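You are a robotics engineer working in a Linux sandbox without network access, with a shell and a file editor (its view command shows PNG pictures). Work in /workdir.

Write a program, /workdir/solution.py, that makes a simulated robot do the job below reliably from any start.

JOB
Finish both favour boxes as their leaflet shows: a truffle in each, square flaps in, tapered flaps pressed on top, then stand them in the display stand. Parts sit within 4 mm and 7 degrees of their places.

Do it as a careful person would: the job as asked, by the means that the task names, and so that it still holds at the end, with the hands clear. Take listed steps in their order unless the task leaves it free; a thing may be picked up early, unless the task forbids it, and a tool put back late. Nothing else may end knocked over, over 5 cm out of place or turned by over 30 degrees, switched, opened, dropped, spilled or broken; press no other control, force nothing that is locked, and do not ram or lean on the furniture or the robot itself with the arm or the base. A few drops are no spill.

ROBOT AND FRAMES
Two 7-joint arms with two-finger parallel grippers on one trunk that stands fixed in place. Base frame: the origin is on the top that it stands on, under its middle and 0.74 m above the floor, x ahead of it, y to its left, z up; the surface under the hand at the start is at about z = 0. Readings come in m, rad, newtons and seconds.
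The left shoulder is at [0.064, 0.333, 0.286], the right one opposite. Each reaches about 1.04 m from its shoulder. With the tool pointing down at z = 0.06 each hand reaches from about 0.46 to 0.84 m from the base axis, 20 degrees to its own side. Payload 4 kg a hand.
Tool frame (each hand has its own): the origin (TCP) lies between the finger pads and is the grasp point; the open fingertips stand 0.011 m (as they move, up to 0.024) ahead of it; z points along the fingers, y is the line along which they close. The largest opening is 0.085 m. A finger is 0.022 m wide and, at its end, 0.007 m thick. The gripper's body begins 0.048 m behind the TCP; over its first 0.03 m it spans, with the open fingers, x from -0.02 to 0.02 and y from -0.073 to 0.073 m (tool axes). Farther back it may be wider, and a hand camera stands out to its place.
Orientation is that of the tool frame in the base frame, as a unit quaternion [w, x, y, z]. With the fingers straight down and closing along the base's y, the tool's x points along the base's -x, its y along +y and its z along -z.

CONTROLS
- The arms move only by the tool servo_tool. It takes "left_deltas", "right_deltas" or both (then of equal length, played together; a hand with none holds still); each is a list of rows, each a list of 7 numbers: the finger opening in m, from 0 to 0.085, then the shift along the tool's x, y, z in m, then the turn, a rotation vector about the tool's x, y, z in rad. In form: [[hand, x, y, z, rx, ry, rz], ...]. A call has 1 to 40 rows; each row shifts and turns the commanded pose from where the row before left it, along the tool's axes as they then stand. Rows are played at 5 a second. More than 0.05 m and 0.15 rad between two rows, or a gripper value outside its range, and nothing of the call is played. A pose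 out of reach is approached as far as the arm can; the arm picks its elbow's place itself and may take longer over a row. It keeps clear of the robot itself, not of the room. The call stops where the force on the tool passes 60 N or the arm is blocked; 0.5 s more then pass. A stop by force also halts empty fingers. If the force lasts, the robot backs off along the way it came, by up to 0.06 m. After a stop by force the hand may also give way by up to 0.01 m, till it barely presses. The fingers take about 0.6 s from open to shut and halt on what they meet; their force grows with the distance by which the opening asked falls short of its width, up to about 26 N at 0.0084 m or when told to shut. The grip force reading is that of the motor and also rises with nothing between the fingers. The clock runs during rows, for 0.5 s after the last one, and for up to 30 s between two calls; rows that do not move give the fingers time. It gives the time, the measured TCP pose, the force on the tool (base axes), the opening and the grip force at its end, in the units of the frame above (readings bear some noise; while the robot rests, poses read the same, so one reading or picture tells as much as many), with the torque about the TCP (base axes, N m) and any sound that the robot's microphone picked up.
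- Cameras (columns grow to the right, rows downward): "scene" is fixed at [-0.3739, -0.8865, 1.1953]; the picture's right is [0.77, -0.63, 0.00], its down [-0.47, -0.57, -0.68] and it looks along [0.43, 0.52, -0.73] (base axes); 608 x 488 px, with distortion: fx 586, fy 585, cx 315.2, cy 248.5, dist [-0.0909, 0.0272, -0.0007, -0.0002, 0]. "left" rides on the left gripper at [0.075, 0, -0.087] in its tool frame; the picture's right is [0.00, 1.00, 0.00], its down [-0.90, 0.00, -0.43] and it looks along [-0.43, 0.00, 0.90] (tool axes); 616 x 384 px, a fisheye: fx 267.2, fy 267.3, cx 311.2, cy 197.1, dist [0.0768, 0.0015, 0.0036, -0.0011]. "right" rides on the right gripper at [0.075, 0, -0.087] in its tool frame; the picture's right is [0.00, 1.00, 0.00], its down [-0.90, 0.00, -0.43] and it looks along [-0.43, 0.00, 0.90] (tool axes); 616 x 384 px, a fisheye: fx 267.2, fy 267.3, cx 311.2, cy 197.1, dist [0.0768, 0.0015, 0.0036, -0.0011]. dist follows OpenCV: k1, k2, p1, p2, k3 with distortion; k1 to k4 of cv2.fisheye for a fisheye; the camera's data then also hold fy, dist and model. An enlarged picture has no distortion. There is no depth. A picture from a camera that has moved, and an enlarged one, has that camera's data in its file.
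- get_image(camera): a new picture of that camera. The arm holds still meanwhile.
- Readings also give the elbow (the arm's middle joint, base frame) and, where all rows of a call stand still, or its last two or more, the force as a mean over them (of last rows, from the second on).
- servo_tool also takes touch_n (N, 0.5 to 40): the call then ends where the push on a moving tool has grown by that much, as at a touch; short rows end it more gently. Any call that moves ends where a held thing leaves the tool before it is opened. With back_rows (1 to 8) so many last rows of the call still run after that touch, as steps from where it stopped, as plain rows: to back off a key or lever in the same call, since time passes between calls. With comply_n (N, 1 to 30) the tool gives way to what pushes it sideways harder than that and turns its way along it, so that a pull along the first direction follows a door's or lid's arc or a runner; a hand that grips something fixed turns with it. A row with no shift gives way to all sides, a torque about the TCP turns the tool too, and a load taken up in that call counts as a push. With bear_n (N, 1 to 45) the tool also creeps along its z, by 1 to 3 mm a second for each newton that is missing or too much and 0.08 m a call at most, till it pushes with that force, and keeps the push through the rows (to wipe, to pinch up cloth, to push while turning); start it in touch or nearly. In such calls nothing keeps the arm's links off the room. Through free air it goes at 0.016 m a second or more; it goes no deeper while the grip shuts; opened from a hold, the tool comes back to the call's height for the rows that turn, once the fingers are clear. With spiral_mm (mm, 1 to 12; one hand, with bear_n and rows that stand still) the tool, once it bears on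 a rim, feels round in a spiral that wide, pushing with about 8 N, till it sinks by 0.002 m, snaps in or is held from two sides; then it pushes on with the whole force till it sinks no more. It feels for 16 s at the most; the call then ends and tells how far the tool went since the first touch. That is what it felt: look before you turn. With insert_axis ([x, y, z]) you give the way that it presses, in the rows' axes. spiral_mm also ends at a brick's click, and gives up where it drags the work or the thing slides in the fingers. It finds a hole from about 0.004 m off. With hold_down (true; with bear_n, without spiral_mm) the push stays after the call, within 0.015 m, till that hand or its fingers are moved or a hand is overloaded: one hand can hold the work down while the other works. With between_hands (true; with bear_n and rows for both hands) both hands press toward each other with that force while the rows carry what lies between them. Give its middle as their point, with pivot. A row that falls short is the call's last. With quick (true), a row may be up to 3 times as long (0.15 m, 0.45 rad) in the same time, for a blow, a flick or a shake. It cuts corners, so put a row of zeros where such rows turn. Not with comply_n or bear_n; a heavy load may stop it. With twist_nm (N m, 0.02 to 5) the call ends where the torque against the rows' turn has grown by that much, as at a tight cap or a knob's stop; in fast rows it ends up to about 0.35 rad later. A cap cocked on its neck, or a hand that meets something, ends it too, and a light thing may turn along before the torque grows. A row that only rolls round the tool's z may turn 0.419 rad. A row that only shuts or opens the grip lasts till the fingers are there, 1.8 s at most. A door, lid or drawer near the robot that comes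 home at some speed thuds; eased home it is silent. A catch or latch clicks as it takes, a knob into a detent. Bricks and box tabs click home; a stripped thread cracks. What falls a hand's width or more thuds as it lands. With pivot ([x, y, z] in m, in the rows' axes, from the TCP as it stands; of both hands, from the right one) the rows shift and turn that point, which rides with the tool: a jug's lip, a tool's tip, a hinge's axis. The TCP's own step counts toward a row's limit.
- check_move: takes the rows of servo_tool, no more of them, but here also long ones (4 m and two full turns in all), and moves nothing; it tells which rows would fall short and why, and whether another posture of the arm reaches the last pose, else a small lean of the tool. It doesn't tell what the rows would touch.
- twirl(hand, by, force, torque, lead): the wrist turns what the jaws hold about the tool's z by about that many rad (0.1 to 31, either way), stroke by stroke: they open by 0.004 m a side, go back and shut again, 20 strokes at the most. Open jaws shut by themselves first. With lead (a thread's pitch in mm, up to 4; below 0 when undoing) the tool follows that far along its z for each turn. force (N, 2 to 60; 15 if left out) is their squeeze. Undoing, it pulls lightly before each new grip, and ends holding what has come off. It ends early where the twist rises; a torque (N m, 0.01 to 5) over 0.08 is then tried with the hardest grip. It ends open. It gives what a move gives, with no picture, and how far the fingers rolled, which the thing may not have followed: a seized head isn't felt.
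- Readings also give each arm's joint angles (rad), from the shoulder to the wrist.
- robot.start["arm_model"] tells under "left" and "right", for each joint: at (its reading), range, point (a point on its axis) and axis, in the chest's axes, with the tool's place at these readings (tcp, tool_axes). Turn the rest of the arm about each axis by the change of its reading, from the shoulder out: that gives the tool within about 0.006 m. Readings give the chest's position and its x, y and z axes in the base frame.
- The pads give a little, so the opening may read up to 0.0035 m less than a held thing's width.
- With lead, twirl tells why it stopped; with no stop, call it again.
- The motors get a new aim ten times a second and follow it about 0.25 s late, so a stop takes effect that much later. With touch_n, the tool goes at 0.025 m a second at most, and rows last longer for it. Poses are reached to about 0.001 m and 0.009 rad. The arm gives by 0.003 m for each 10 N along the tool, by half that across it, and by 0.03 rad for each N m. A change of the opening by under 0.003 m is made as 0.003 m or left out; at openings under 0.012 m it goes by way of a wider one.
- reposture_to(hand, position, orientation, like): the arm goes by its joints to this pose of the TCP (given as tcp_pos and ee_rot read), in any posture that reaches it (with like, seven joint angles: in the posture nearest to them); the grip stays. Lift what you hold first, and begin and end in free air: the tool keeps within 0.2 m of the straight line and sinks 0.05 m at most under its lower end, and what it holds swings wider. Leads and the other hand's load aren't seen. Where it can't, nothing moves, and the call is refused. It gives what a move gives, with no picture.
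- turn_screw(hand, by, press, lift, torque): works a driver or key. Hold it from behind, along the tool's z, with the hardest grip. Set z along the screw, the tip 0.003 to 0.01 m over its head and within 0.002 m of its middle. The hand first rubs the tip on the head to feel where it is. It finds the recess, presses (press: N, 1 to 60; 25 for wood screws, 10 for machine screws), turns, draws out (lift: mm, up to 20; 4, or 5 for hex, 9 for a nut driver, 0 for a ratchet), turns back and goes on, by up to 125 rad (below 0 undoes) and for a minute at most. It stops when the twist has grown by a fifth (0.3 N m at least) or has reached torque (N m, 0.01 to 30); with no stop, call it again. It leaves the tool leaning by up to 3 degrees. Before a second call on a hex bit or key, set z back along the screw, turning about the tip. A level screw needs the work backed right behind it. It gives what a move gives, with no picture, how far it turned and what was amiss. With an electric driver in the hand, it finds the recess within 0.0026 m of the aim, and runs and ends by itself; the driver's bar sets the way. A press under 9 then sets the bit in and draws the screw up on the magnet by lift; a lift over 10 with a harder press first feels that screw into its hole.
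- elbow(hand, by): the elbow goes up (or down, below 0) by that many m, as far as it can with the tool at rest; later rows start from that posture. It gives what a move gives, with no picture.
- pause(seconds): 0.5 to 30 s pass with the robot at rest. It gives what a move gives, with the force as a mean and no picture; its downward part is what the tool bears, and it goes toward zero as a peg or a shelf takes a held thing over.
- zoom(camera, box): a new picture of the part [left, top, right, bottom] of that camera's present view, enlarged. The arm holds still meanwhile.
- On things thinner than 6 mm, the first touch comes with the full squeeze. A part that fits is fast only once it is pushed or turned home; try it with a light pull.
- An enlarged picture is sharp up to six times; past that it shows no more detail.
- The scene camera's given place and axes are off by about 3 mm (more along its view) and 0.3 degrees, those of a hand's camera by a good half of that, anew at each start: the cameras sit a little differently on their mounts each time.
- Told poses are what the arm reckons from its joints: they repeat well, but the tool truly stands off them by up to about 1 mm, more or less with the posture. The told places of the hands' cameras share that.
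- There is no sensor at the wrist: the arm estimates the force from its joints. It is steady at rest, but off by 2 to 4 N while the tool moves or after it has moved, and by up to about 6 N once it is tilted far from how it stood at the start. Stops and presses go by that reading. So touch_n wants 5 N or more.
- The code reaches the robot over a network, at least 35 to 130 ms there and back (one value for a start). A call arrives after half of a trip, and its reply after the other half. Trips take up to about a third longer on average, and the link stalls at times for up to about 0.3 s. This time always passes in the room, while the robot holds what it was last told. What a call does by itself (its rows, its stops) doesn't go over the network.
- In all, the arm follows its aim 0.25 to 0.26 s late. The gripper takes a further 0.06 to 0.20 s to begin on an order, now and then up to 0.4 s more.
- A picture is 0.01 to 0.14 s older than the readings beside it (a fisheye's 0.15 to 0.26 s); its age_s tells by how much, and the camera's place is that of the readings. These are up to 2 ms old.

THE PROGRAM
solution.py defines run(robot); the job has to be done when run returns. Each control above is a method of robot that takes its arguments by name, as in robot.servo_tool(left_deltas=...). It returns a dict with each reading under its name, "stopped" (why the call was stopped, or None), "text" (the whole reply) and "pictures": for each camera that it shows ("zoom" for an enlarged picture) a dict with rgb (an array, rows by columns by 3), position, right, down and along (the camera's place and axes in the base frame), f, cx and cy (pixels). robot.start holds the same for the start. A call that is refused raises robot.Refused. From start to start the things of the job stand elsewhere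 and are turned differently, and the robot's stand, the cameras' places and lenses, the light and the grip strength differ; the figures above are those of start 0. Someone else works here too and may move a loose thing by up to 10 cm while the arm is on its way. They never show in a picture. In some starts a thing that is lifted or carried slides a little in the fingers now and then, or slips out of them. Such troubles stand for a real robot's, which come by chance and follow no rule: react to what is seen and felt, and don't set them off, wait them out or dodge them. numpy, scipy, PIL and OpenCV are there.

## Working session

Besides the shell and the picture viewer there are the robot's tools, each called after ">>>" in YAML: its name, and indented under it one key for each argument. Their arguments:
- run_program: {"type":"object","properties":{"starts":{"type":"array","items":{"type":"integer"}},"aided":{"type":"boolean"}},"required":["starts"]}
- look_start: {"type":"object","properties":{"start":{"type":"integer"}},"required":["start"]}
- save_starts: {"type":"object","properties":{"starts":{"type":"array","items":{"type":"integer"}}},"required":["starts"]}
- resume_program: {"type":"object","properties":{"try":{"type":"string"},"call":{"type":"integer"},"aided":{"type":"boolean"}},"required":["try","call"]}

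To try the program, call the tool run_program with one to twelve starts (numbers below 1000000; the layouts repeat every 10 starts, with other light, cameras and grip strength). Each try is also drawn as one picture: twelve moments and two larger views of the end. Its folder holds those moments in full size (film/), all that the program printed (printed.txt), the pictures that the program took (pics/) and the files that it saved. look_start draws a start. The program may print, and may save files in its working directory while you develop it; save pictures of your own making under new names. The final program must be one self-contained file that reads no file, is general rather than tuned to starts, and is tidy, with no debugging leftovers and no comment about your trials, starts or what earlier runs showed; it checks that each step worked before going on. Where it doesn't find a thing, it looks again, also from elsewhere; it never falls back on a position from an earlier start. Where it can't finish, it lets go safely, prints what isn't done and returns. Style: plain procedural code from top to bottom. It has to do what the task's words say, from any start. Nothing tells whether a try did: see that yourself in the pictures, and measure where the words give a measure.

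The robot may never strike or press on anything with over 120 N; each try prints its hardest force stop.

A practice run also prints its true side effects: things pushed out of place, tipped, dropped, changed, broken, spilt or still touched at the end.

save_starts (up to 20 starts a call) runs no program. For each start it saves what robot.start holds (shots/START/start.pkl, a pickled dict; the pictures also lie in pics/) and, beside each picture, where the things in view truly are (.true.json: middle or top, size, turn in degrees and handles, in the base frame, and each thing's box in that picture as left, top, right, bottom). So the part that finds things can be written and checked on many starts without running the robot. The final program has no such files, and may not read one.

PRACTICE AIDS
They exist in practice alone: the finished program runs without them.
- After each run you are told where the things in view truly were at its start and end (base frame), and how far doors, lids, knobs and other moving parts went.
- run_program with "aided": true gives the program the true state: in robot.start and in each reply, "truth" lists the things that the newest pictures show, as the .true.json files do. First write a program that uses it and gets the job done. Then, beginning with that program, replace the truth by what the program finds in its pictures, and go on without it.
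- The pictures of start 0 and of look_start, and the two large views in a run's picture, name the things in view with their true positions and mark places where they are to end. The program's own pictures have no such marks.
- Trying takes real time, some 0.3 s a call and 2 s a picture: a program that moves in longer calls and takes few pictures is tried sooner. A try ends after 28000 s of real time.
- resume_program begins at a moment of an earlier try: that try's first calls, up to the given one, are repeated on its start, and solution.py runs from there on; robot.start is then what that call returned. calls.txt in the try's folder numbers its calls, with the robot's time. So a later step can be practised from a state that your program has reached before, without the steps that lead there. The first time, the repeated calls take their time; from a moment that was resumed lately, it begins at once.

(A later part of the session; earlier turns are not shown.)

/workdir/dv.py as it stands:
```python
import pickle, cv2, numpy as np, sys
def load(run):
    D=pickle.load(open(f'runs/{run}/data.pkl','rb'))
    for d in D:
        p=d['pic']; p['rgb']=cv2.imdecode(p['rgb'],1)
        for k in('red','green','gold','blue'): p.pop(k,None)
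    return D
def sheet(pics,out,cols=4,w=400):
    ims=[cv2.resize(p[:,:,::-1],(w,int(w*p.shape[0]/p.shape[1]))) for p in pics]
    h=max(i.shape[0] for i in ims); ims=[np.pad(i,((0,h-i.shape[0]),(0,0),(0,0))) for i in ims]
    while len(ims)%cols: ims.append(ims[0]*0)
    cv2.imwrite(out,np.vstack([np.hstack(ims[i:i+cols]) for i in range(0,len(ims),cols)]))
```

>>> run_program:
  starts: [20,21,23,24,25,26]
  aided: true

```text
start 20: the program ran to its end; ended at 250 s after 164 calls; force stops 0; side effects: fav truffle2 on the floor; picture: runs/016_start20/film.png
truly, at the start (base frame, m): display stand middle [0.209, -0.188, 0.011], turned -84.0 degrees; favour box middle [0.11, 0.181, 0.07], turned -87.0 degrees; wrapped truffle middle [0.079, -0.161, 0.015], turned -96.0 degrees; favour box middle [0.116, 0.051, 0.07], turned -87.0 degrees; wrapped truffle middle [0.041, -0.249, 0.015], turned 18.0 degrees; favour box leaflet middle [0.412, 0.061, 0.133], turned -89.0 degrees; second favour box back square flap middle [0.135, 0.035, 0.143], turned to 6.0 degrees (shut 90.0, open 6.0); second favour box back tapered flap middle [0.136, 0.072, 0.143], turned to -15.0 degrees (shut 90.0, open -15.0); second favour box front tapered flap middle [0.098, 0.03, 0.144], turned to -16.0 degrees (shut 90.0, open -16.0); second favour box front square flap middle [0.1, 0.067, 0.144], turned to 5.0 degrees (shut 90.0, open 5.0); folded cream t-shirt middle [0.312, -0.655, 0.031], turned -89.0 degrees; first favour box back square flap middle [0.129, 0.165, 0.143], turned to 6.0 degrees (shut 90.0, open 6.0); folded cream t-shirt middle [0.315, -0.651, 0.01], turned -91.0 degrees; first favour box back tapered flap middle [0.131, 0.202, 0.143],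 turned to -15.0 degrees (shut 90.0, open -15.0); first favour box front tapered flap middle [0.093, 0.16, 0.144], turned to -16.0 degrees (shut 90.0, open -16.0); first favour box front square flap middle [0.094, 0.197, 0.144], turned to 5.0 degrees (shut 90.0, open 5.0)
truly, at the end (base frame, m): display stand middle [0.209, -0.188, 0.011], turned -84.0 degrees; favour box middle [0.107, 0.186, 0.07], turned -87.0 degrees; wrapped truffle middle [0.111, 0.115, 0.061], turned -20.0 degrees; favour box middle [0.116, 0.051, 0.07], turned -87.0 degrees; wrapped truffle middle [-0.271, -0.114, -0.729], turned -38.0 degrees; folded cream t-shirt middle [0.312, -0.655, 0.031], turned -89.0 degrees; folded cream t-shirt middle [0.315, -0.651, 0.01], turned -91.0 degrees; first favour box back tapered flap middle [0.122, 0.206, 0.144], turned to -15.0 degrees (shut 90.0, open -15.0); first favour box front square flap middle [0.086, 0.201, 0.143], turned to 5.0 degrees (shut 90.0, open 5.0); first favour box back square flap middle [0.12, 0.17, 0.144], turned to 6.0 degrees (shut 90.0, open 6.0)
truly, parts that move: second favour box back square flap turns from 90 (shut) to 6 (open) degrees: 6 at the start, 6 to 6 on the way, 6 at the end; second favour box back tapered flap turns from 90 (shut) to -15 (open) degrees: -15 at the start, -15 to -15 on the way, -15 at the end; second favour box front tapered flap turns from 90 (shut) to -16 (open) degrees: -16 at the start, -16 to -16 on the way, -16 at the end; second favour box front square flap turns from 90 (shut) to 5 (open) degrees: 5 at the start, 5 to 5 on the way, 5 at the end; first favour box back square flap turns from 90 (shut) to 6 (open) degrees: 6 at the start, 6 to 6 on the way, 6 at the end; first favour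 box back tapered flap turns from 90 (shut) to -15 (open) degrees: -15 at the start, -15 to -15 on the way, -15 at the end; first favour box front tapered flap turns from 90 (shut) to -16 (open) degrees: -16 at the start, -16 to -16 on the way, -16 at the end; first favour box front square flap turns from 90 (shut) to 5 (open) degrees: 5 at the start, 5 to 5 on the way, 5 at the end
Trying again: the held thing slipped out of the fingers.
Trying again: the held thing slipped out of the fingers.
Trying again: the held thing slipped out of the fingers.
Trying again: the truffle is out of reach.
Trying again: the truffle is out of reach.
Trying again: the truffle is out of reach.
Trying again: the truffle is out of reach.
Stopping: the truffle is out of reach. Not done: filling the boxes, folding the square flaps, folding the tapered flaps, standing the boxes.

start 21: the program ran to its end; ended at 333 s after 210 calls; force stops 0; side effects: fav truffle1 on the floor; picture: runs/016_start21/film.png
truly, at the start (base frame, m): display stand middle [0.25, -0.147, 0.011], turned -85.0 degrees; favour box middle [0.113, 0.193, 0.07], turned -88.0 degrees; wrapped truffle middle [0.07, -0.144, 0.015], turned 148.0 degrees; favour box middle [0.118, 0.063, 0.07], turned -88.0 degrees; wrapped truffle middle [0.099, -0.229, 0.015], turned 109.0 degrees; favour box leaflet middle [0.436, -0.043, 0.133], turned -91.0 degrees; second favour box back square flap middle [0.137, 0.047, 0.143], turned to 6.0 degrees (shut 90.0, open 6.0); second favour box back tapered flap middle [0.139, 0.084, 0.143], turned to -15.0 degrees (shut 90.0, open -15.0); second favour box front tapered flap middle [0.101, 0.042, 0.144], turned to -16.0 degrees (shut 90.0, open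 -16.0); second favour box front square flap middle [0.103, 0.079, 0.144], turned to 5.0 degrees (shut 90.0, open 5.0); first favour box back square flap middle [0.132, 0.177, 0.143], turned to 6.0 degrees (shut 90.0, open 6.0); first favour box back tapered flap middle [0.134, 0.214, 0.143], turned to -15.0 degrees (shut 90.0, open -15.0); first favour box front tapered flap middle [0.095, 0.172, 0.144], turned to -16.0 degrees (shut 90.0, open -16.0); first favour box front square flap middle [0.097, 0.209, 0.144], turned to 5.0 degrees (shut 90.0, open 5.0); box cradle middle [0.114, 0.128, 0.029], turned -88.0 degrees; folded cream t-shirt middle [0.312, -0.655, 0.031], turned -89.0 degrees
truly, at the end (base frame, m): display stand middle [0.25, -0.147, 0.011], turned -85.0 degrees; favour box middle [0.113, 0.193, 0.07], turned -88.0 degrees; favour box middle [0.119, 0.062, 0.07], turned -88.0 degrees; folded cream t-shirt middle [0.312, -0.655, 0.031], turned -89.0 degrees; folded cream t-shirt middle [0.315, -0.651, 0.01], turned -91.0 degrees; first favour box back tapered flap middle [0.134, 0.214, 0.143], turned to -15.0 degrees (shut 90.0, open -15.0); first favour box front square flap middle [0.097, 0.209, 0.144], turned to 5.0 degrees (shut 90.0, open 5.0); first favour box back square flap middle [0.132, 0.177, 0.143], turned to 6.0 degrees (shut 90.0, open 6.0)
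truly, parts that move: second favour box back square flap turns from 90 (shut) to 6 (open) degrees: 6 at the start, 6 to 6 on the way, 6 at the end; second favour box back tapered flap turns from 90 (shut) to -15 (open) degrees: -15 at the start, -15 to -14.9 on the way, -14.9 at the end; second favour box front tapered flap turns from 90 (shut) to -16 (open) degrees: -16 at the start, -16 to -16 on the way, -16 at the end; second favour box front square flap turns from 90 (shut) to 5 (open) degrees: 5 at the start, 0.6 to 5 on the way, 0.6 at the end; first favour box back square flap turns from 90 (shut) to 6 (open) degrees: 6 at the start, 6 to 6 on the way, 6 at the end; first favour box back tapered flap turns from 90 (shut) to -15 (open) degrees: -15 at the start, -15 to -15 on the way, -15 at the end; first favour box front tapered flap turns from 90 (shut) to -16 (open) degrees: -16 at the start, -16 to -16 on the way, -16 at the end; first favour box front square flap turns from 90 (shut) to 5 (open) degrees: 5 at the start, 5 to 5 on the way, 5 at the end
Trying again: the held thing slipped out of the fingers.
Trying again: the held thing slipped out of the fingers.
Trying again: the held thing slipped out of the fingers.
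Trying again: no truffle is to be seen.
Trying again: no truffle is to be seen.
Trying again: no truffle is to be seen.
Trying again: no truffle is to be seen.
Stopping: no truffle is to be seen. Not done: filling the boxes, folding the square flaps, folding the tapered flaps, standing the boxes.

start 23: the program ran to its end; ended at 273 s after 180 calls; force stops 0; side effects: fav truffle2 on the floor; picture: runs/016_start23/film.png
truly, at the start (base frame, m): display stand middle [0.219, -0.187, 0.011], turned -99.0 degrees; favour box middle [0.111, 0.175, 0.07], turned -90.0 degrees; wrapped truffle middle [0.069, -0.168, 0.015], turned -47.0 degrees; favour box middle [0.111, 0.045, 0.07], turned -90.0 degrees; wrapped truffle middle [0.078, -0.251, 0.015], turned 5.0 degrees; favour box leaflet middle [0.422, 0.009, 0.133], turned -91.0 degrees; folded cream t-shirt middle [0.312, -0.655, 0.031], turned -89.0 degrees; folded cream t-shirt middle [0.315, -0.651, 0.01], turned -91.0 degrees; second favour box back square flap middle [0.129, 0.029, 0.143], turned to 6.0 degrees (shut 90.0, open 6.0); second favour box back tapered flap middle [0.133, 0.065, 0.143], turned to -15.0 degrees (shut 90.0, open -15.0); second favour box front tapered flap middle [0.093, 0.025, 0.144], turned to -16.0 degrees (shut 90.0, open -16.0); second favour box front square flap middle [0.096, 0.062, 0.144], turned to 5.0 degrees (shut 90.0, open 5.0); first favour box back square flap middle [0.129, 0.159, 0.143], turned to 6.0 degrees (shut 90.0, open 6.0); first favour box back tapered flap middle [0.133, 0.195, 0.143], turned to -15.0 degrees (shut 90.0, open -15.0); first favour box front tapered flap middle [0.093, 0.155, 0.144], turned to -16.0 degrees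 (shut 90.0, open -16.0); first favour box front square flap middle [0.096, 0.192, 0.144], turned to 5.0 degrees (shut 90.0, open 5.0)
truly, at the end (base frame, m): display stand middle [0.219, -0.187, 0.011], turned -99.0 degrees; favour box middle [0.111, 0.175, 0.07], turned -90.0 degrees; favour box middle [0.109, 0.045, 0.07], turned -90.0 degrees; folded cream t-shirt middle [0.312, -0.655, 0.031], turned -89.0 degrees; folded cream t-shirt middle [0.315, -0.651, 0.01], turned -91.0 degrees; first favour box back tapered flap middle [0.133, 0.195, 0.143], turned to -15.0 degrees (shut 90.0, open -15.0); first favour box front square flap middle [0.096, 0.192, 0.144], turned to 5.0 degrees (shut 90.0, open 5.0)
truly, parts that move: second favour box back square flap turns from 90 (shut) to 6 (open) degrees: 6 at the start, 6 to 6 on the way, 6 at the end; second favour box back tapered flap turns from 90 (shut) to -15 (open) degrees: -15 at the start, -15.1 to -15 on the way, -15 at the end; second favour box front tapered flap turns from 90 (shut) to -16 (open) degrees: -16 at the start, -16 to -16 on the way, -16 at the end; second favour box front square flap turns from 90 (shut) to 5 (open) degrees: 5 at the start, 3.5 to 5 on the way, 3.5 at the end; first favour box back square flap turns from 90 (shut) to 6 (open) degrees: 6 at the start, 6 to 6 on the way, 6 at the end; first favour box back tapered flap turns from 90 (shut) to -15 (open) degrees: -15 at the start, -15 to -15 on the way, -15 at the end; first favour box front tapered flap turns from 90 (shut) to -16 (open) degrees: -16 at the start, -16 to -16 on the way, -16 at the end; first favour box front square flap turns from 90 (shut) to 5 (open) degrees: 5 at the start, 5 to 5 on the way, 5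 at the end
Trying again: the held thing slipped out of the fingers.
Trying again: the held thing slipped out of the fingers.
Trying again: the held thing slipped out of the fingers.
Trying again: no truffle is to be seen.
Trying again: no truffle is to be seen.
Trying again: no truffle is to be seen.
Trying again: no truffle is to be seen.
Stopping: no truffle is to be seen. Not done: filling the boxes, folding the square flaps, folding the tapered flaps, standing the boxes.

start 24: the program ran to its end; ended at 281 s after 180 calls; force stops 0; side effects: fav truffle1 on the floor; picture: runs/016_start24/film.png
truly, at the start (base frame, m): display stand middle [0.247, -0.251, 0.011], turned -83.0 degrees; favour box middle [0.152, 0.176, 0.07], turned -93.0 degrees; wrapped truffle middle [0.031, -0.179, 0.015], turned 20.0 degrees; favour box middle [0.146, 0.046, 0.07], turned -93.0 degrees; wrapped truffle middle [0.114, -0.265, 0.011], turned -160.0 degrees; favour box leaflet middle [0.444, -0.047, 0.133], turned -94.0 degrees; second favour box back square flap middle [0.164, 0.029, 0.143], turned to 6.0 degrees (shut 90.0, open 6.0); second favour box back tapered flap middle [0.169, 0.065, 0.143], turned to -15.0 degrees (shut 90.0, open -15.0); second favour box front tapered flap middle [0.127, 0.027, 0.144], turned to -16.0 degrees (shut 90.0, open -16.0); second favour box front square flap middle [0.132, 0.063, 0.144], turned to 5.0 degrees (shut 90.0, open 5.0); folded cream t-shirt middle [0.312, -0.655, 0.031], turned -89.0 degrees; first favour box back square flap middle [0.17, 0.159, 0.143], turned to 6.0 degrees (shut 90.0, open 6.0); folded cream t-shirt middle [0.315, -0.651, 0.01], turned -91.0 degrees; first favour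 box front tapered flap middle [0.133, 0.157, 0.144], turned to -16.0 degrees (shut 90.0, open -16.0); first favour box back tapered flap middle [0.175, 0.195, 0.143], turned to -15.0 degrees (shut 90.0, open -15.0); first favour box front square flap middle [0.138, 0.193, 0.144], turned to 5.0 degrees (shut 90.0, open 5.0)
truly, at the end (base frame, m): display stand middle [0.247, -0.251, 0.011], turned -83.0 degrees; favour box middle [0.152, 0.176, 0.07], turned -93.0 degrees; favour box middle [0.145, 0.047, 0.07], turned -93.0 degrees; folded cream t-shirt middle [0.312, -0.655, 0.031], turned -89.0 degrees; folded cream t-shirt middle [0.315, -0.651, 0.01], turned -91.0 degrees; first favour box back tapered flap middle [0.175, 0.195, 0.143], turned to -15.0 degrees (shut 90.0, open -15.0); first favour box front square flap middle [0.138, 0.193, 0.144], turned to 5.0 degrees (shut 90.0, open 5.0); first favour box back square flap middle [0.17, 0.159, 0.143], turned to 6.0 degrees (shut 90.0, open 6.0)
truly, parts that move: second favour box back square flap turns from 90 (shut) to 6 (open) degrees: 6 at the start, 3.6 to 6 on the way, 3.6 at the end; second favour box back tapered flap turns from 90 (shut) to -15 (open) degrees: -15 at the start, -15 to -14.9 on the way, -14.9 at the end; second favour box front tapered flap turns from 90 (shut) to -16 (open) degrees: -16 at the start, -16 to -16 on the way, -16 at the end; second favour box front square flap turns from 90 (shut) to 5 (open) degrees: 5 at the start, 5 to 17.8 on the way, 17.8 at the end; first favour box back square flap turns from 90 (shut) to 6 (open) degrees: 6 at the start, 6 to 6 on the way, 6 at the end; first favour box front tapered flap turns from 90 (shut) to -16 (open) degrees: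 -16 at the start, -16 to -16 on the way, -16 at the end; first favour box back tapered flap turns from 90 (shut) to -15 (open) degrees: -15 at the start, -15 to -15 on the way, -15 at the end; first favour box front square flap turns from 90 (shut) to 5 (open) degrees: 5 at the start, 5 to 5 on the way, 5 at the end
Trying again: the held thing slipped out of the fingers.
Trying again: the held thing slipped out of the fingers.
Trying again: the held thing slipped out of the fingers.
Trying again: no truffle is to be seen.
Trying again: no truffle is to be seen.
Trying again: no truffle is to be seen.
Trying again: no truffle is to be seen.
Stopping: no truffle is to be seen. Not done: filling the boxes, folding the square flaps, folding the tapered flaps, standing the boxes.

start 25: the program ran to its end; ended at 194 s after 118 calls; force stops 0; side effects: none; picture: runs/016_start25/film.png
truly, at the start (base frame, m): display stand middle [0.226, -0.173, 0.011], turned -92.0 degrees; favour box middle [0.111, 0.175, 0.07], turned -90.0 degrees; wrapped truffle middle [0.104, -0.164, 0.015], turned -60.0 degrees; favour box middle [0.111, 0.045, 0.07], turned -90.0 degrees; wrapped truffle middle [0.094, -0.222, 0.015], turned -20.0 degrees; favour box leaflet middle [0.442, 0.015, 0.133], turned -95.0 degrees; second favour box back square flap middle [0.129, 0.029, 0.143], turned to 6.0 degrees (shut 90.0, open 6.0); second favour box back tapered flap middle [0.133, 0.065, 0.143], turned to -15.0 degrees (shut 90.0, open -15.0); second favour box front tapered flap middle [0.093, 0.025, 0.144], turned to -16.0 degrees (shut 90.0, open -16.0); first favour box back square flap middle [0.129, 0.159, 0.143], turned to 6.0 degrees (shut 90.0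, open 6.0); first favour box back tapered flap middle [0.133, 0.195, 0.143], turned to -15.0 degrees (shut 90.0, open -15.0); first favour box front tapered flap middle [0.093, 0.155, 0.144], turned to -16.0 degrees (shut 90.0, open -16.0); folded cream t-shirt middle [0.312, -0.655, 0.031], turned -89.0 degrees; box cradle middle [0.11, 0.11, 0.029], turned -90.0 degrees; folded cream t-shirt middle [0.315, -0.651, 0.01], turned -91.0 degrees; truffle tray middle [0.099, -0.193, 0.006], turned -100.0 degrees
truly, at the end (base frame, m): display stand middle [0.226, -0.173, 0.011], turned -92.0 degrees; favour box middle [0.112, 0.175, 0.07], turned -90.0 degrees; wrapped truffle middle [0.11, 0.019, 0.072], turned 119.0 degrees; favour box middle [0.109, 0.044, 0.07], turned -90.0 degrees; wrapped truffle middle [0.113, 0.176, 0.072], turned -45.0 degrees; folded cream t-shirt middle [0.312, -0.655, 0.031], turned -89.0 degrees; folded cream t-shirt middle [0.315, -0.651, 0.01], turned -91.0 degrees; first favour box back tapered flap middle [0.134, 0.195, 0.143], turned to -16.2 degrees (shut 90.0, open -15.0); first favour box front square flap middle [0.097, 0.192, 0.144], turned to 5.0 degrees (shut 90.0, open 5.0)
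truly, parts that move: second favour box back square flap turns from 90 (shut) to 6 (open) degrees: 6 at the start, 6 to 6 on the way, 6 at the end; second favour box back tapered flap turns from 90 (shut) to -15 (open) degrees: -15 at the start, -21.4 to -15 on the way, -21.3 at the end; second favour box front tapered flap turns from 90 (shut) to -16 (open) degrees: -16 at the start, -16 to -16 on the way, -16 at the end; first favour box back square flap turns from 90 (shut) to 6 (open) degrees: 6 at the start, 6 to 6 on the way, 6 at the end; first favour box back tapered flap turns from 90 (shut) to -15 (open) degrees: -15 at the start, -16.2 to -15 on the way, -16.2 at the end; first favour box front tapered flap turns from 90 (shut) to -16 (open) degrees: -16 at the start, -16 to -16 on the way, -16 at the end; first favour box front square flap turns from 90 (shut) to 5 (open) degrees: 5 at the start, 5 to 5 on the way, 5 at the end; second favour box front square flap turns from 90 (shut) to 5 (open) degrees: 5 at the start, 0.3 to 5 on the way, 0.3 at the end
Trying again: the held thing slipped out of the fingers.
Trying again: the held thing slipped out of the fingers.
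Trying again: the held thing slipped out of the fingers.
Trying again: end of the drop test.
Trying again: end of the drop test.
Trying again: end of the drop test.
Stopping: end of the drop test. Not done: folding the square flaps, folding the tapered flaps, standing the boxes.

start 26: the program ran to its end; ended at 199 s after 204 calls; force stops 0; side effects: none; picture: runs/016_start26/film.png
truly, at the start (base frame, m): display stand middle [0.211, -0.264, 0.011], turned 86.0 degrees; favour box middle [0.152, 0.177, 0.07], turned -93.0 degrees; wrapped truffle middle [0.045, -0.166, 0.015], turned -62.0 degrees; favour box middle [0.144, 0.047, 0.07], turned -93.0 degrees; wrapped truffle middle [0.057, -0.224, 0.015], turned 151.0 degrees; favour box leaflet middle [0.418, -0.022, 0.133], turned -82.0 degrees; second favour box back square flap middle [0.162, 0.029, 0.143], turned to 6.0 degrees (shut 90.0, open 6.0); second favour box back tapered flap middle [0.167, 0.065, 0.143], turned to -15.0 degrees (shut 90.0, open -15.0); second favour box front tapered flap middle [0.125, 0.028, 0.144], turned to -16.0 degrees (shut 90.0, open -16.0); second favour box front square flap middle [0.131, 0.064, 0.144], turned to 5.0 degrees (shut 90.0, open 5.0); first favour box back square flap middle [0.169, 0.159, 0.143], turned to 6.0 degrees (shut 90.0, open 6.0); folded cream t-shirt middle [0.312, -0.655, 0.031], turned -89.0 degrees; folded cream t-shirt middle [0.315, -0.651, 0.01], turned -91.0 degrees; first favour box back tapered flap middle [0.175, 0.195, 0.143], turned to -15.0 degrees (shut 90.0, open -15.0); first favour box front tapered flap middle [0.133, 0.158, 0.144], turned to -16.0 degrees (shut 90.0, open -16.0); first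 favour box front square flap middle [0.138, 0.194, 0.144], turned to 5.0 degrees (shut 90.0, open 5.0)
truly, at the end (base frame, m): display stand middle [0.211, -0.264, 0.011], turned 86.0 degrees; favour box middle [0.152, 0.177, 0.07], turned -93.0 degrees; wrapped truffle middle [0.084, -0.021, 0.011], turned -9.0 degrees; favour box middle [0.144, 0.047, 0.07], turned -93.0 degrees; wrapped truffle middle [0.057, -0.224, 0.015], turned 151.0 degrees; folded cream t-shirt middle [0.312, -0.655, 0.031], turned -89.0 degrees; folded cream t-shirt middle [0.315, -0.651, 0.01], turned -91.0 degrees; first favour box back tapered flap middle [0.175, 0.195, 0.143], turned to -15.0 degrees (shut 90.0, open -15.0); first favour box front square flap middle [0.138, 0.194, 0.144], turned to 5.0 degrees (shut 90.0, open 5.0); first favour box back square flap middle [0.169, 0.159, 0.143], turned to 6.0 degrees (shut 90.0, open 6.0)
truly, parts that move: second favour box back square flap turns from 90 (shut) to 6 (open) degrees: 6 at the start, 6 to 6 on the way, 6 at the end; second favour box back tapered flap turns from 90 (shut) to -15 (open) degrees: -15 at the start, -15 to -15 on the way, -15 at the end; second favour box front tapered flap turns from 90 (shut) to -16 (open) degrees: -16 at the start, -16 to -16 on the way, -16 at the end; second favour box front square flap turns from 90 (shut) to 5 (open) degrees: 5 at the start, 5 to 5 on the way, 5 at the end; first favour box back square flap turns from 90 (shut) to 6 (open) degrees: 6 at the start, 6 to 6 on the way, 6 at the end; first favour box back tapered flap turns from 90 (shut) to -15 (open) degrees: -15 at the start, -15 to -15 on the way, -15 at the end; first favour box front tapered flap turns from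 90 (shut) to -16 (open) degrees: -16 at the start, -16 to -16 on the way, -16 at the end; first favour box front square flap turns from 90 (shut) to 5 (open) degrees: 5 at the start, 5 to 5 on the way, 5 at the end
Trying again: the held thing slipped out of the fingers.
Trying again: the left hand stopped short (out of reach).
Trying again: the truffle is out of reach.
Trying again: the truffle is out of reach.
Trying again: the left hand stopped short (out of reach).
Trying again: the left hand stopped short (out of reach).
Trying again: the left hand stopped short (out of reach).
Stopping: the truffle is out of reach. Not done: filling the boxes, folding the square flaps, folding the tapered flaps, standing the boxes.
```

```bash
cd /workdir && for s in 20 21 23 24; do echo == $s; grep -A3 -B1 "DROP" runs/016_start$s/log.txt | grep -v "Trying" | sed 's/  */ /g; s/head pan, tilt: \[[^]]*\]//' | cut -c1-130; done
```

```text
== 20
37 t68 l [ 106.9 -162.6 128.3] F [-1. -1.3 1.4] w24.8 g18 [ 0.7 1. -1.2 1.5 0.7 1.2 1.2]
PRINT DROP 21 of 24
39 t74 l [120.9 159.8 205.3] F [ 0.5 -0.5 0.4] w39.9 g0 [ 0.3 -0.2 -0.7 2.4 -0.2 1. -0.1] heard: thud
41 t79 l [187. 179.9 205.3] F [-1.1 -0.3 -0.9] w36.0 g0 [ 0.6 -0.1 -0.2 2.3 -0. 0.9 2.2]
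--
 pinch depth 7.0
PRINT DROP 2 of 5
 MOVED wrapped truffle [0.06, -0.22, 0.015] 18.0 -> [0.06, -0.229, 0.015] 7.0 0
68 t122 l [ 59.9 -155.4 113. ] F [-0.1 0.6 -0.6] w40.3 g0 [ 1.8 0.5 0.3 2.3 0.5 -0.3 -0.6]
--
83 t147 l [ 59.3 -164.7 113.4] F [ 0.6 -0.2 0. ] w24.8 g18 [ 1.9 0.5 0.4 2.3 0.7 -0.3 -0.7]
PRINT DROP 2 of 13
 MOVED wrapped truffle [0.059, -0.172, 0.097] 7.0 -> [-0.273, -0.069, -0.572] 102.0 86
85 t150 l [ 77.3 -54.5 205.2] F [ 0.8 0. -0.5] w40.3 g0 [ 1. 0.1 -0.6 2.2 0.3 0.4 -0.6] heard: thud, thud
== 21
51 t90 l [ 60.3 -163.9 131.6] F [ 0.1 -0.2 0.1] w24.4 g17 [ 1. 0.9 -1. 1.6 0.8 1.2 0.7]
PRINT DROP 6 of 21
 MOVED wrapped truffle [0.061, -0.164, 0.115] 152.0 -> [-0.491, -0.15, -0.572] -112.0 70
53 t92 l [ 84.6 -41.8 205. ] F [ 0.2 -0.4 -1.1] w40.0 g0 [ 0.8 0.5 -1. 1.9 0.4 1.1 -0. ] heard: thud, thud
--
82 t141 l [ 65.1 -151. 123.4] F [ 0.2 -1.4 -0.7] w24.4 g21 [ 1.2 0.5 -0.5 2.1 1. 0.2 -0.9]
PRINT DROP 1 of 13
 MOVED wrapped truffle [0.065, -0.153, 0.106] 112.0 -> [0.077, -0.056, 0.013] -89.0 47
84 t143 l [ 78.6 -78.7 204.9] F [-0.3 -1.5 -0.3] w40.0 g0 [ 0.8 0.3 -0.9 2.1 0.5 0.6 -0.6] heard: thud
--
99 t166 l [ 78. -57.9 128.6] F [-0.2 -1.1 -0.7] w24.9 g21 [ 0.9 0.6 -0.9 1.9 0.6 0.9 -0.3]
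PRINT DROP 7 of 13
101 t169 l [119.4 148.7 204.9] F [-0.1 -1. 0.1] w40.5 g0 [ 0.2 -0.2 -0.8 2.3 -0.2 1. -0.1] heard: thud
103 t174 l [190.3 191.1 205.3] F [ 0.8 -0.3 -0.6] w36.3 g0 [ 0.5 -0.1 -0.2 2.4 -0. 0.9 2.2]
== 23
 pinch depth 8.0
PRINT DROP 0 of 6
37 t65 l [ 70.1 -167.6 98. ] F [-1.7 0.4 0.7] w39.9 g0 [ 1. 0.9 -1. 1.6 0.9 1.1 0.6]
39 t69 l [189.6 174.6 207.1] F [-1.5 0.2 0.2] w36.0 g0 [-0.5 0.6 -2. 2.3 0.6 1.2 1.1]
--
52 t88 l [ 69.1 -167.2 131.5] F [-1. 1.8 0.3] w24.0 g18 [ 1. 0.9 -1.1 1.6 0.8 1.2 0.7]
PRINT DROP 15 of 21
54 t92 l [118.9 132.2 205.4] F [-0.7 -0.8 0.3] w39.6 g0 [ 0.3 -0.1 -0.8 2.3 -0.1 0.9 -0.2] heard: thud
56 t97 l [189.7 175.1 205.1] F [-1.5 1.1 -0.6] w35.5 g0 [ 0.5 -0.1 -0.3 2.3 -0. 0.9 2.2]
--
69 t116 l [ 78.5 -169.4 99.9] F [-0.7 0.8 -0.1] w24.8 g18 [ 1.5 0.6 -0. 2.4 0.1 -0.7 0. ]
PRINT DROP 11 of 14
 MOVED wrapped truffle [0.078, -0.18, 0.085] 6.0 -> [-0.417, 0.021, -0.641] 155.0 150
71 t120 l [123.2 155.9 205.6] F [-1.1 0.5 0.8] w40.5 g0 [ 1.7 -0.2 0.4 2.4 0.1 0.9 -0.6] heard: thud, thud
== 24
37 t66 l [ 35. -177.9 131.3] F [ 1.3 -0.2 0.7] w24.1 g19 [ 1.1 0.9 -1. 1.5 0.8 1.2 0.7]
PRINT DROP 16 of 21
 MOVED wrapped truffle [0.031, -0.18, 0.115] 18.0 -> [-0.278, 0.433, -0.572] -9.0 113
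39 t71 l [163.8 155.5 205.5] F [ 0.7 -0.3 1.3] w40.3 g0 [ 0.3 -0.1 -0.6 2.3 -0.1 0.9 -0. ] heard: thud, thud
--
 pinch depth 5.0
PRINT DROP 0 of 5
54 t96 l [ 144.8 -257.4 106.2] F [-0.3 0.1 0.1] w39.9 g0 [ 1.4 0.9 0.1 1.2 -0.4 1.1 -1.3]
56 t104 l [229.8 174.4 202.5] F [2. 0.9 1. ] w36.0 g0 [ 0.6 -0. -0.2 2.3 -0. 0.9 2.3]
--
69 t124 l [ 148.1 -257.8 124.2] F [1.8 0.8 0.8] w23.4 g18 [ 1.4 0.8 0.2 1.2 -0.5 1.2 -1.3]
PRINT DROP 10 of 15
71 t128 l [163.7 155.4 204.4] F [ 0.6 -0.7 1.2] w40.9 g0 [ 1.2 -0.1 0.2 2.3 0. 0.9 -0.2]
73 t133 l [228.2 174.1 205. ] F [ 0.3 -2. -0.4] w36.7 g0 [ 1.3 -0.1 0.5 2.3 0. 0.9 2.2]
```

View /workdir/runs/016_start20/film.png

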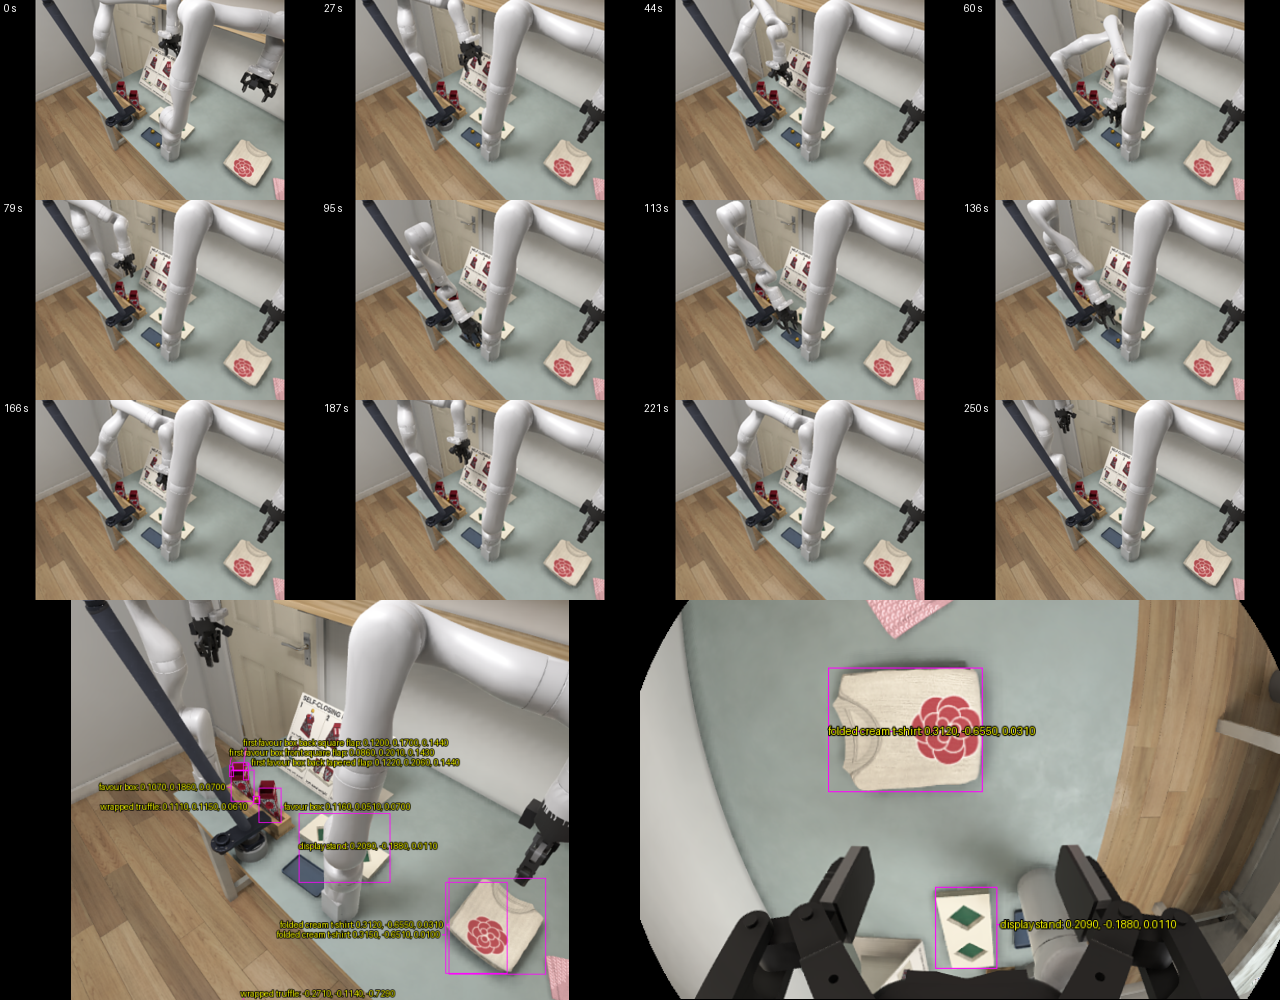

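```bash
cd /workdir && grep -A200 "DROP" runs/016_start26/log.txt | sed 's/  */ /g; s/head pan, tilt: \[[^]]*\]//' | cut -c1-210 | awk '!/check/ || (c++<4)' | head -40; echo; grep -E "truffles|check |out of" runs/016_start21/log.txt | sed 's/  */ /g' | cut -c1-150 | tail -12
```

```text
PRINT DROP 8 of 18
 MOVED wrapped truffle [0.044, -0.166, 0.115] -62.0 -> [0.086, -0.018, 0.012] -30.0 6
39 t71 l [124. 50.7 204.6] F [ 1. -0.4 -1. ] w40.3 g0 [ 0.5 0.2 -0.9 2.1 0.2 0.9 -0.1] heard: thud
PRINT Trying again: the held thing slipped out of the fingers.
41 t75 l [229.3 178.7 206.3] F [-0.5 -2. -1.1] w36.5 g0 [-0. -0. -0.7 2.3 -0. 0.9 2.3]
 box 10 open 0.92 400 [154.4 178.7 129.8] [ 7.1 5.2 -15.2 -14.5] err base [ 0.9 2.2 -1.2] mouth [ 1.9 2.2 -1.3] roll -0.4 [5.0, 6.0, -16.0, -15.0]
44 t80 l [ 129.9 -129.6 219.2] F [-0.3 -0.4 -0.1] w36.5 g0 [ 1.2 0.5 -0.4 1.6 0.2 1.1 -0. ]
 truffles 11 [[88.0, -21.0, 11.0], [59.0, -223.0, 15.0]] true [[0.084, -0.021, 0.011], [0.057, -0.224, 0.015]]
46 check left hand would fall short: row 5, 6 (row 5: the arm would meet the robot's body; short by
47 check left hand would fall short: row 6 (row 6: the arm would meet the robot's body; short by 0.
48 check left hand would fall short: row 5 (row 5: the arm would meet the robot's body; short by 0.
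49 check left hand would fall short: row 10, 11, 12 (row 10: the arm would meet the robot's body; s
60 t84 l [ 77.9 -59.6 131.5] F [1. 1. 0.5] w36.5 g0 [ 1.3 0.6 -0.4 1.7 0.3 1.1 -0. ]
61 t87 l [ 80.8 -50.7 93.3] F [-0.1 -0.2 1.6] w36.5 g0 [ 1.3 0.7 -0.4 1.8 0.3 1. -0. ]
63 t90 l [ 83.3 -40.8 58.2] F [-0.7 -1.1 1. ] w36.5 g0 [ 1.3 0.7 -0.4 1.8 0.4 0.9 -0.1]
65 t92 l [ 80.7 -36. 38.6] F [ 0.7 -1.7 -1.3] w36.5 g0 [ 1.3 0.8 -0.4 1.9 0.4 0.9 -0.1] left hand out of reach, approached as far as the arm can: row 6 (row 6: the arm would meet the robot's body; short by 0.00
PRINT Trying again: the left hand stopped short (out of reach).
67 t96 l [228. 178.9 206.2] F [-2.1 -1.5 -0.1] w36.5 g0 [ 0.4 -0.1 -0.3 2.3 -0. 0.9 2.3]
 box 14 open 1.00 472 [154.6 179. 129.9] [ 6.6 5.2 -15.7 -14. ] err base [ 1.1 2.5 -1.1] mouth [ 2.1 2.5 -1.2] roll -0.3 [5.0, 6.0, -16.0, -15.0]
70 t101 l [ 130.2 -130.2 219.2] F [ 2. -0.7 0.2] w36.5 g0 [ 1.3 0.5 -0.2 1.6 0.1 1.1 0.1]
 truffles 15 [[89.0, -21.0, 11.0], [59.0, -222.0, 15.0]] true [[0.084, -0.021, 0.011], [0.057, -0.224, 0.015]]
PRINT Trying again: the truffle is out of reach.
86 t107 l [229. 178.9 205.4] F [-0.9 -2.6 0.5] w36.5 g0 [ 0.5 -0.1 -0.2 2.3 -0. 0.9 2.3]
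 box 16 open 0.94 445 [154.3 178.7 130.1] [ 7.1 5.1 -15.6 -14.2] err base [ 0.8 2.2 -0.9] mouth [ 1.8 2.3 -0.9] roll -0.4 [5.0, 6.0, -16.0, -15.0]
89 t112 l [ 130.5 -130.3 219.6] F [-0.2 0.4 -1.4] w36.5 g0 [ 1.3 0.5 -0.2 1.6 0.1 1.1 0.1]
 truffles 17 [[89.0, -21.0, 11.0], [59.0, -223.0, 15.0]] true [[0.084, -0.021, 0.011], [0.057, -0.224, 0.015]]
PRINT Trying again: the truffle is out of reach.
105 t118 l [229.1 179. 205.8] F [ 1.3 -1. 0. ] w36.5 g0 [ 0.6 -0.1 -0.1 2.3 -0. 0.9 2.2]
 box 18 open 1.00 408 [154.2 179. 129.7] [ 6.7 5.2 -15.5 -14.5] err base [ 0.7 2.5 -1.3] mouth [ 1.7 2.5 -1.3] roll -0.4 [5.0, 6.0, -16.0, -15.0]
108 t122 l [ 130.2 -130.1 219.6] F [ 0.5 -1.3 0.1] w36.5 g0 [ 1.4 0.5 -0.1 1.6 0. 1.1 0.1]
 truffles 19 [[89.0, -21.0, 11.0], [59.0, -223.0, 15.0]] true [[0.084, -0.021, 0.011], [0.057, -0.224, 0.015]]
124 t127 l [ 78.9 -60.6 131.5] F [ 1. -0.7 0.9] w36.5 g0 [ 1.5 0.6 -0.2 1.7 0.2 1.1 0.1]
125 t130 l [ 81.6 -49.9 92.8] F [ 0.1 -1.1 1.1] w36.5 g0 [ 1.5 0.6 -0.1 1.8 0.2 1. 0.1]
127 t132 l [ 83.6 -41.8 58.2] F [ 1.7 -1.4 1.9] w36.5 g0 [ 1.5 0.7 -0.1 1.8 0.2 0.9 0.1]
129 t134 l [ 81.3 -35.8 38.8] F [ 0.7 -0.7 1.2] w36.5 g0 [ 1.5 0.7 -0.1 1.9 0.2 0.8 0.1] left hand out of reach, approached as far as the arm can: row 6 (row 6: the arm would meet the robot's body; short by 0.0
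PRINT Trying again: the left hand stopped short (out of reach).
131 t139 l [228. 179.3 204.8] F [-1.3 -1.8 -0.7] w36.5 g0 [ 0.9 -0.1 0.2 2.3 0. 0.9 2.2]
 box 22 open 1.00 589 [154.2 178.9 130. ] [ 5.4 5.2 -15.6 -14.2] err base [ 0.7 2.4 -1. ] mouth [ 1.9 2.4 -1. ] roll -0.4 [5.0, 6.0, -16.0, -15.0]
134 t144 l [ 130.5 -130.4 221.2] F [-0.1 -1.4 -1.1] w36.5 g0 [ 1.4 0.4 0. 1.6 -0. 1.1 0.2]
 truffles 23 [[89.0, -21.0, 11.0], [59.0, -223.0, 15.0]] true [[0.084, -0.021, 0.011], [0.057, -0.224, 0.015]]

 truffles 46 [] true [[-0.885, -0.15, -0.727], [0.119, 0.071, 0.069]]
 truffles 47 [] true [[-0.885, -0.15, -0.727], [0.119, 0.071, 0.069]]
 truffles 48 [] true [[-0.885, -0.15, -0.727], [0.119, 0.071, 0.069]]
 truffles 49 [] true [[-0.885, -0.15, -0.727], [0.119, 0.071, 0.069]]
 truffles 50 [] true [[-0.885, -0.15, -0.727], [0.119, 0.071, 0.069]]
 truffles 51 [] true [[-0.885, -0.15, -0.727], [0.119, 0.071, 0.069]]
 truffles 53 [] true [[-0.885, -0.15, -0.727], [0.119, 0.071, 0.069]]
 truffles 54 [] true [[-0.885, -0.15, -0.727], [0.119, 0.071, 0.069]]
 truffles 55 [] true [[-0.885, -0.15, -0.727], [0.119, 0.071, 0.069]]
 truffles 56 [] true [[-0.885, -0.15, -0.727], [0.119, 0.071, 0.069]]
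 truffles 57 [] true [[-0.885, -0.15, -0.727], [0.119, 0.071, 0.069]]
 truffles 58 [] true [[-0.885, -0.15, -0.727], [0.119, 0.071, 0.069]]
```

```bash
cd /workdir && python3 - <<'P'
from dv import *
D=load('016_start21')
idx=[i for i,d in enumerate(D) if d['tag']=='search_truffles'][-6:]
D2=load('016_start26'); i2=[i for i,d in enumerate(D2) if d['tag']=='search_truffles']
sheet([D[i]['pic']['rgb'] for i in idx]+[D2[i]['pic']['rgb'] for i in i2[1:3]],'v.png',2,616)
P
```

```text
(no output)
```

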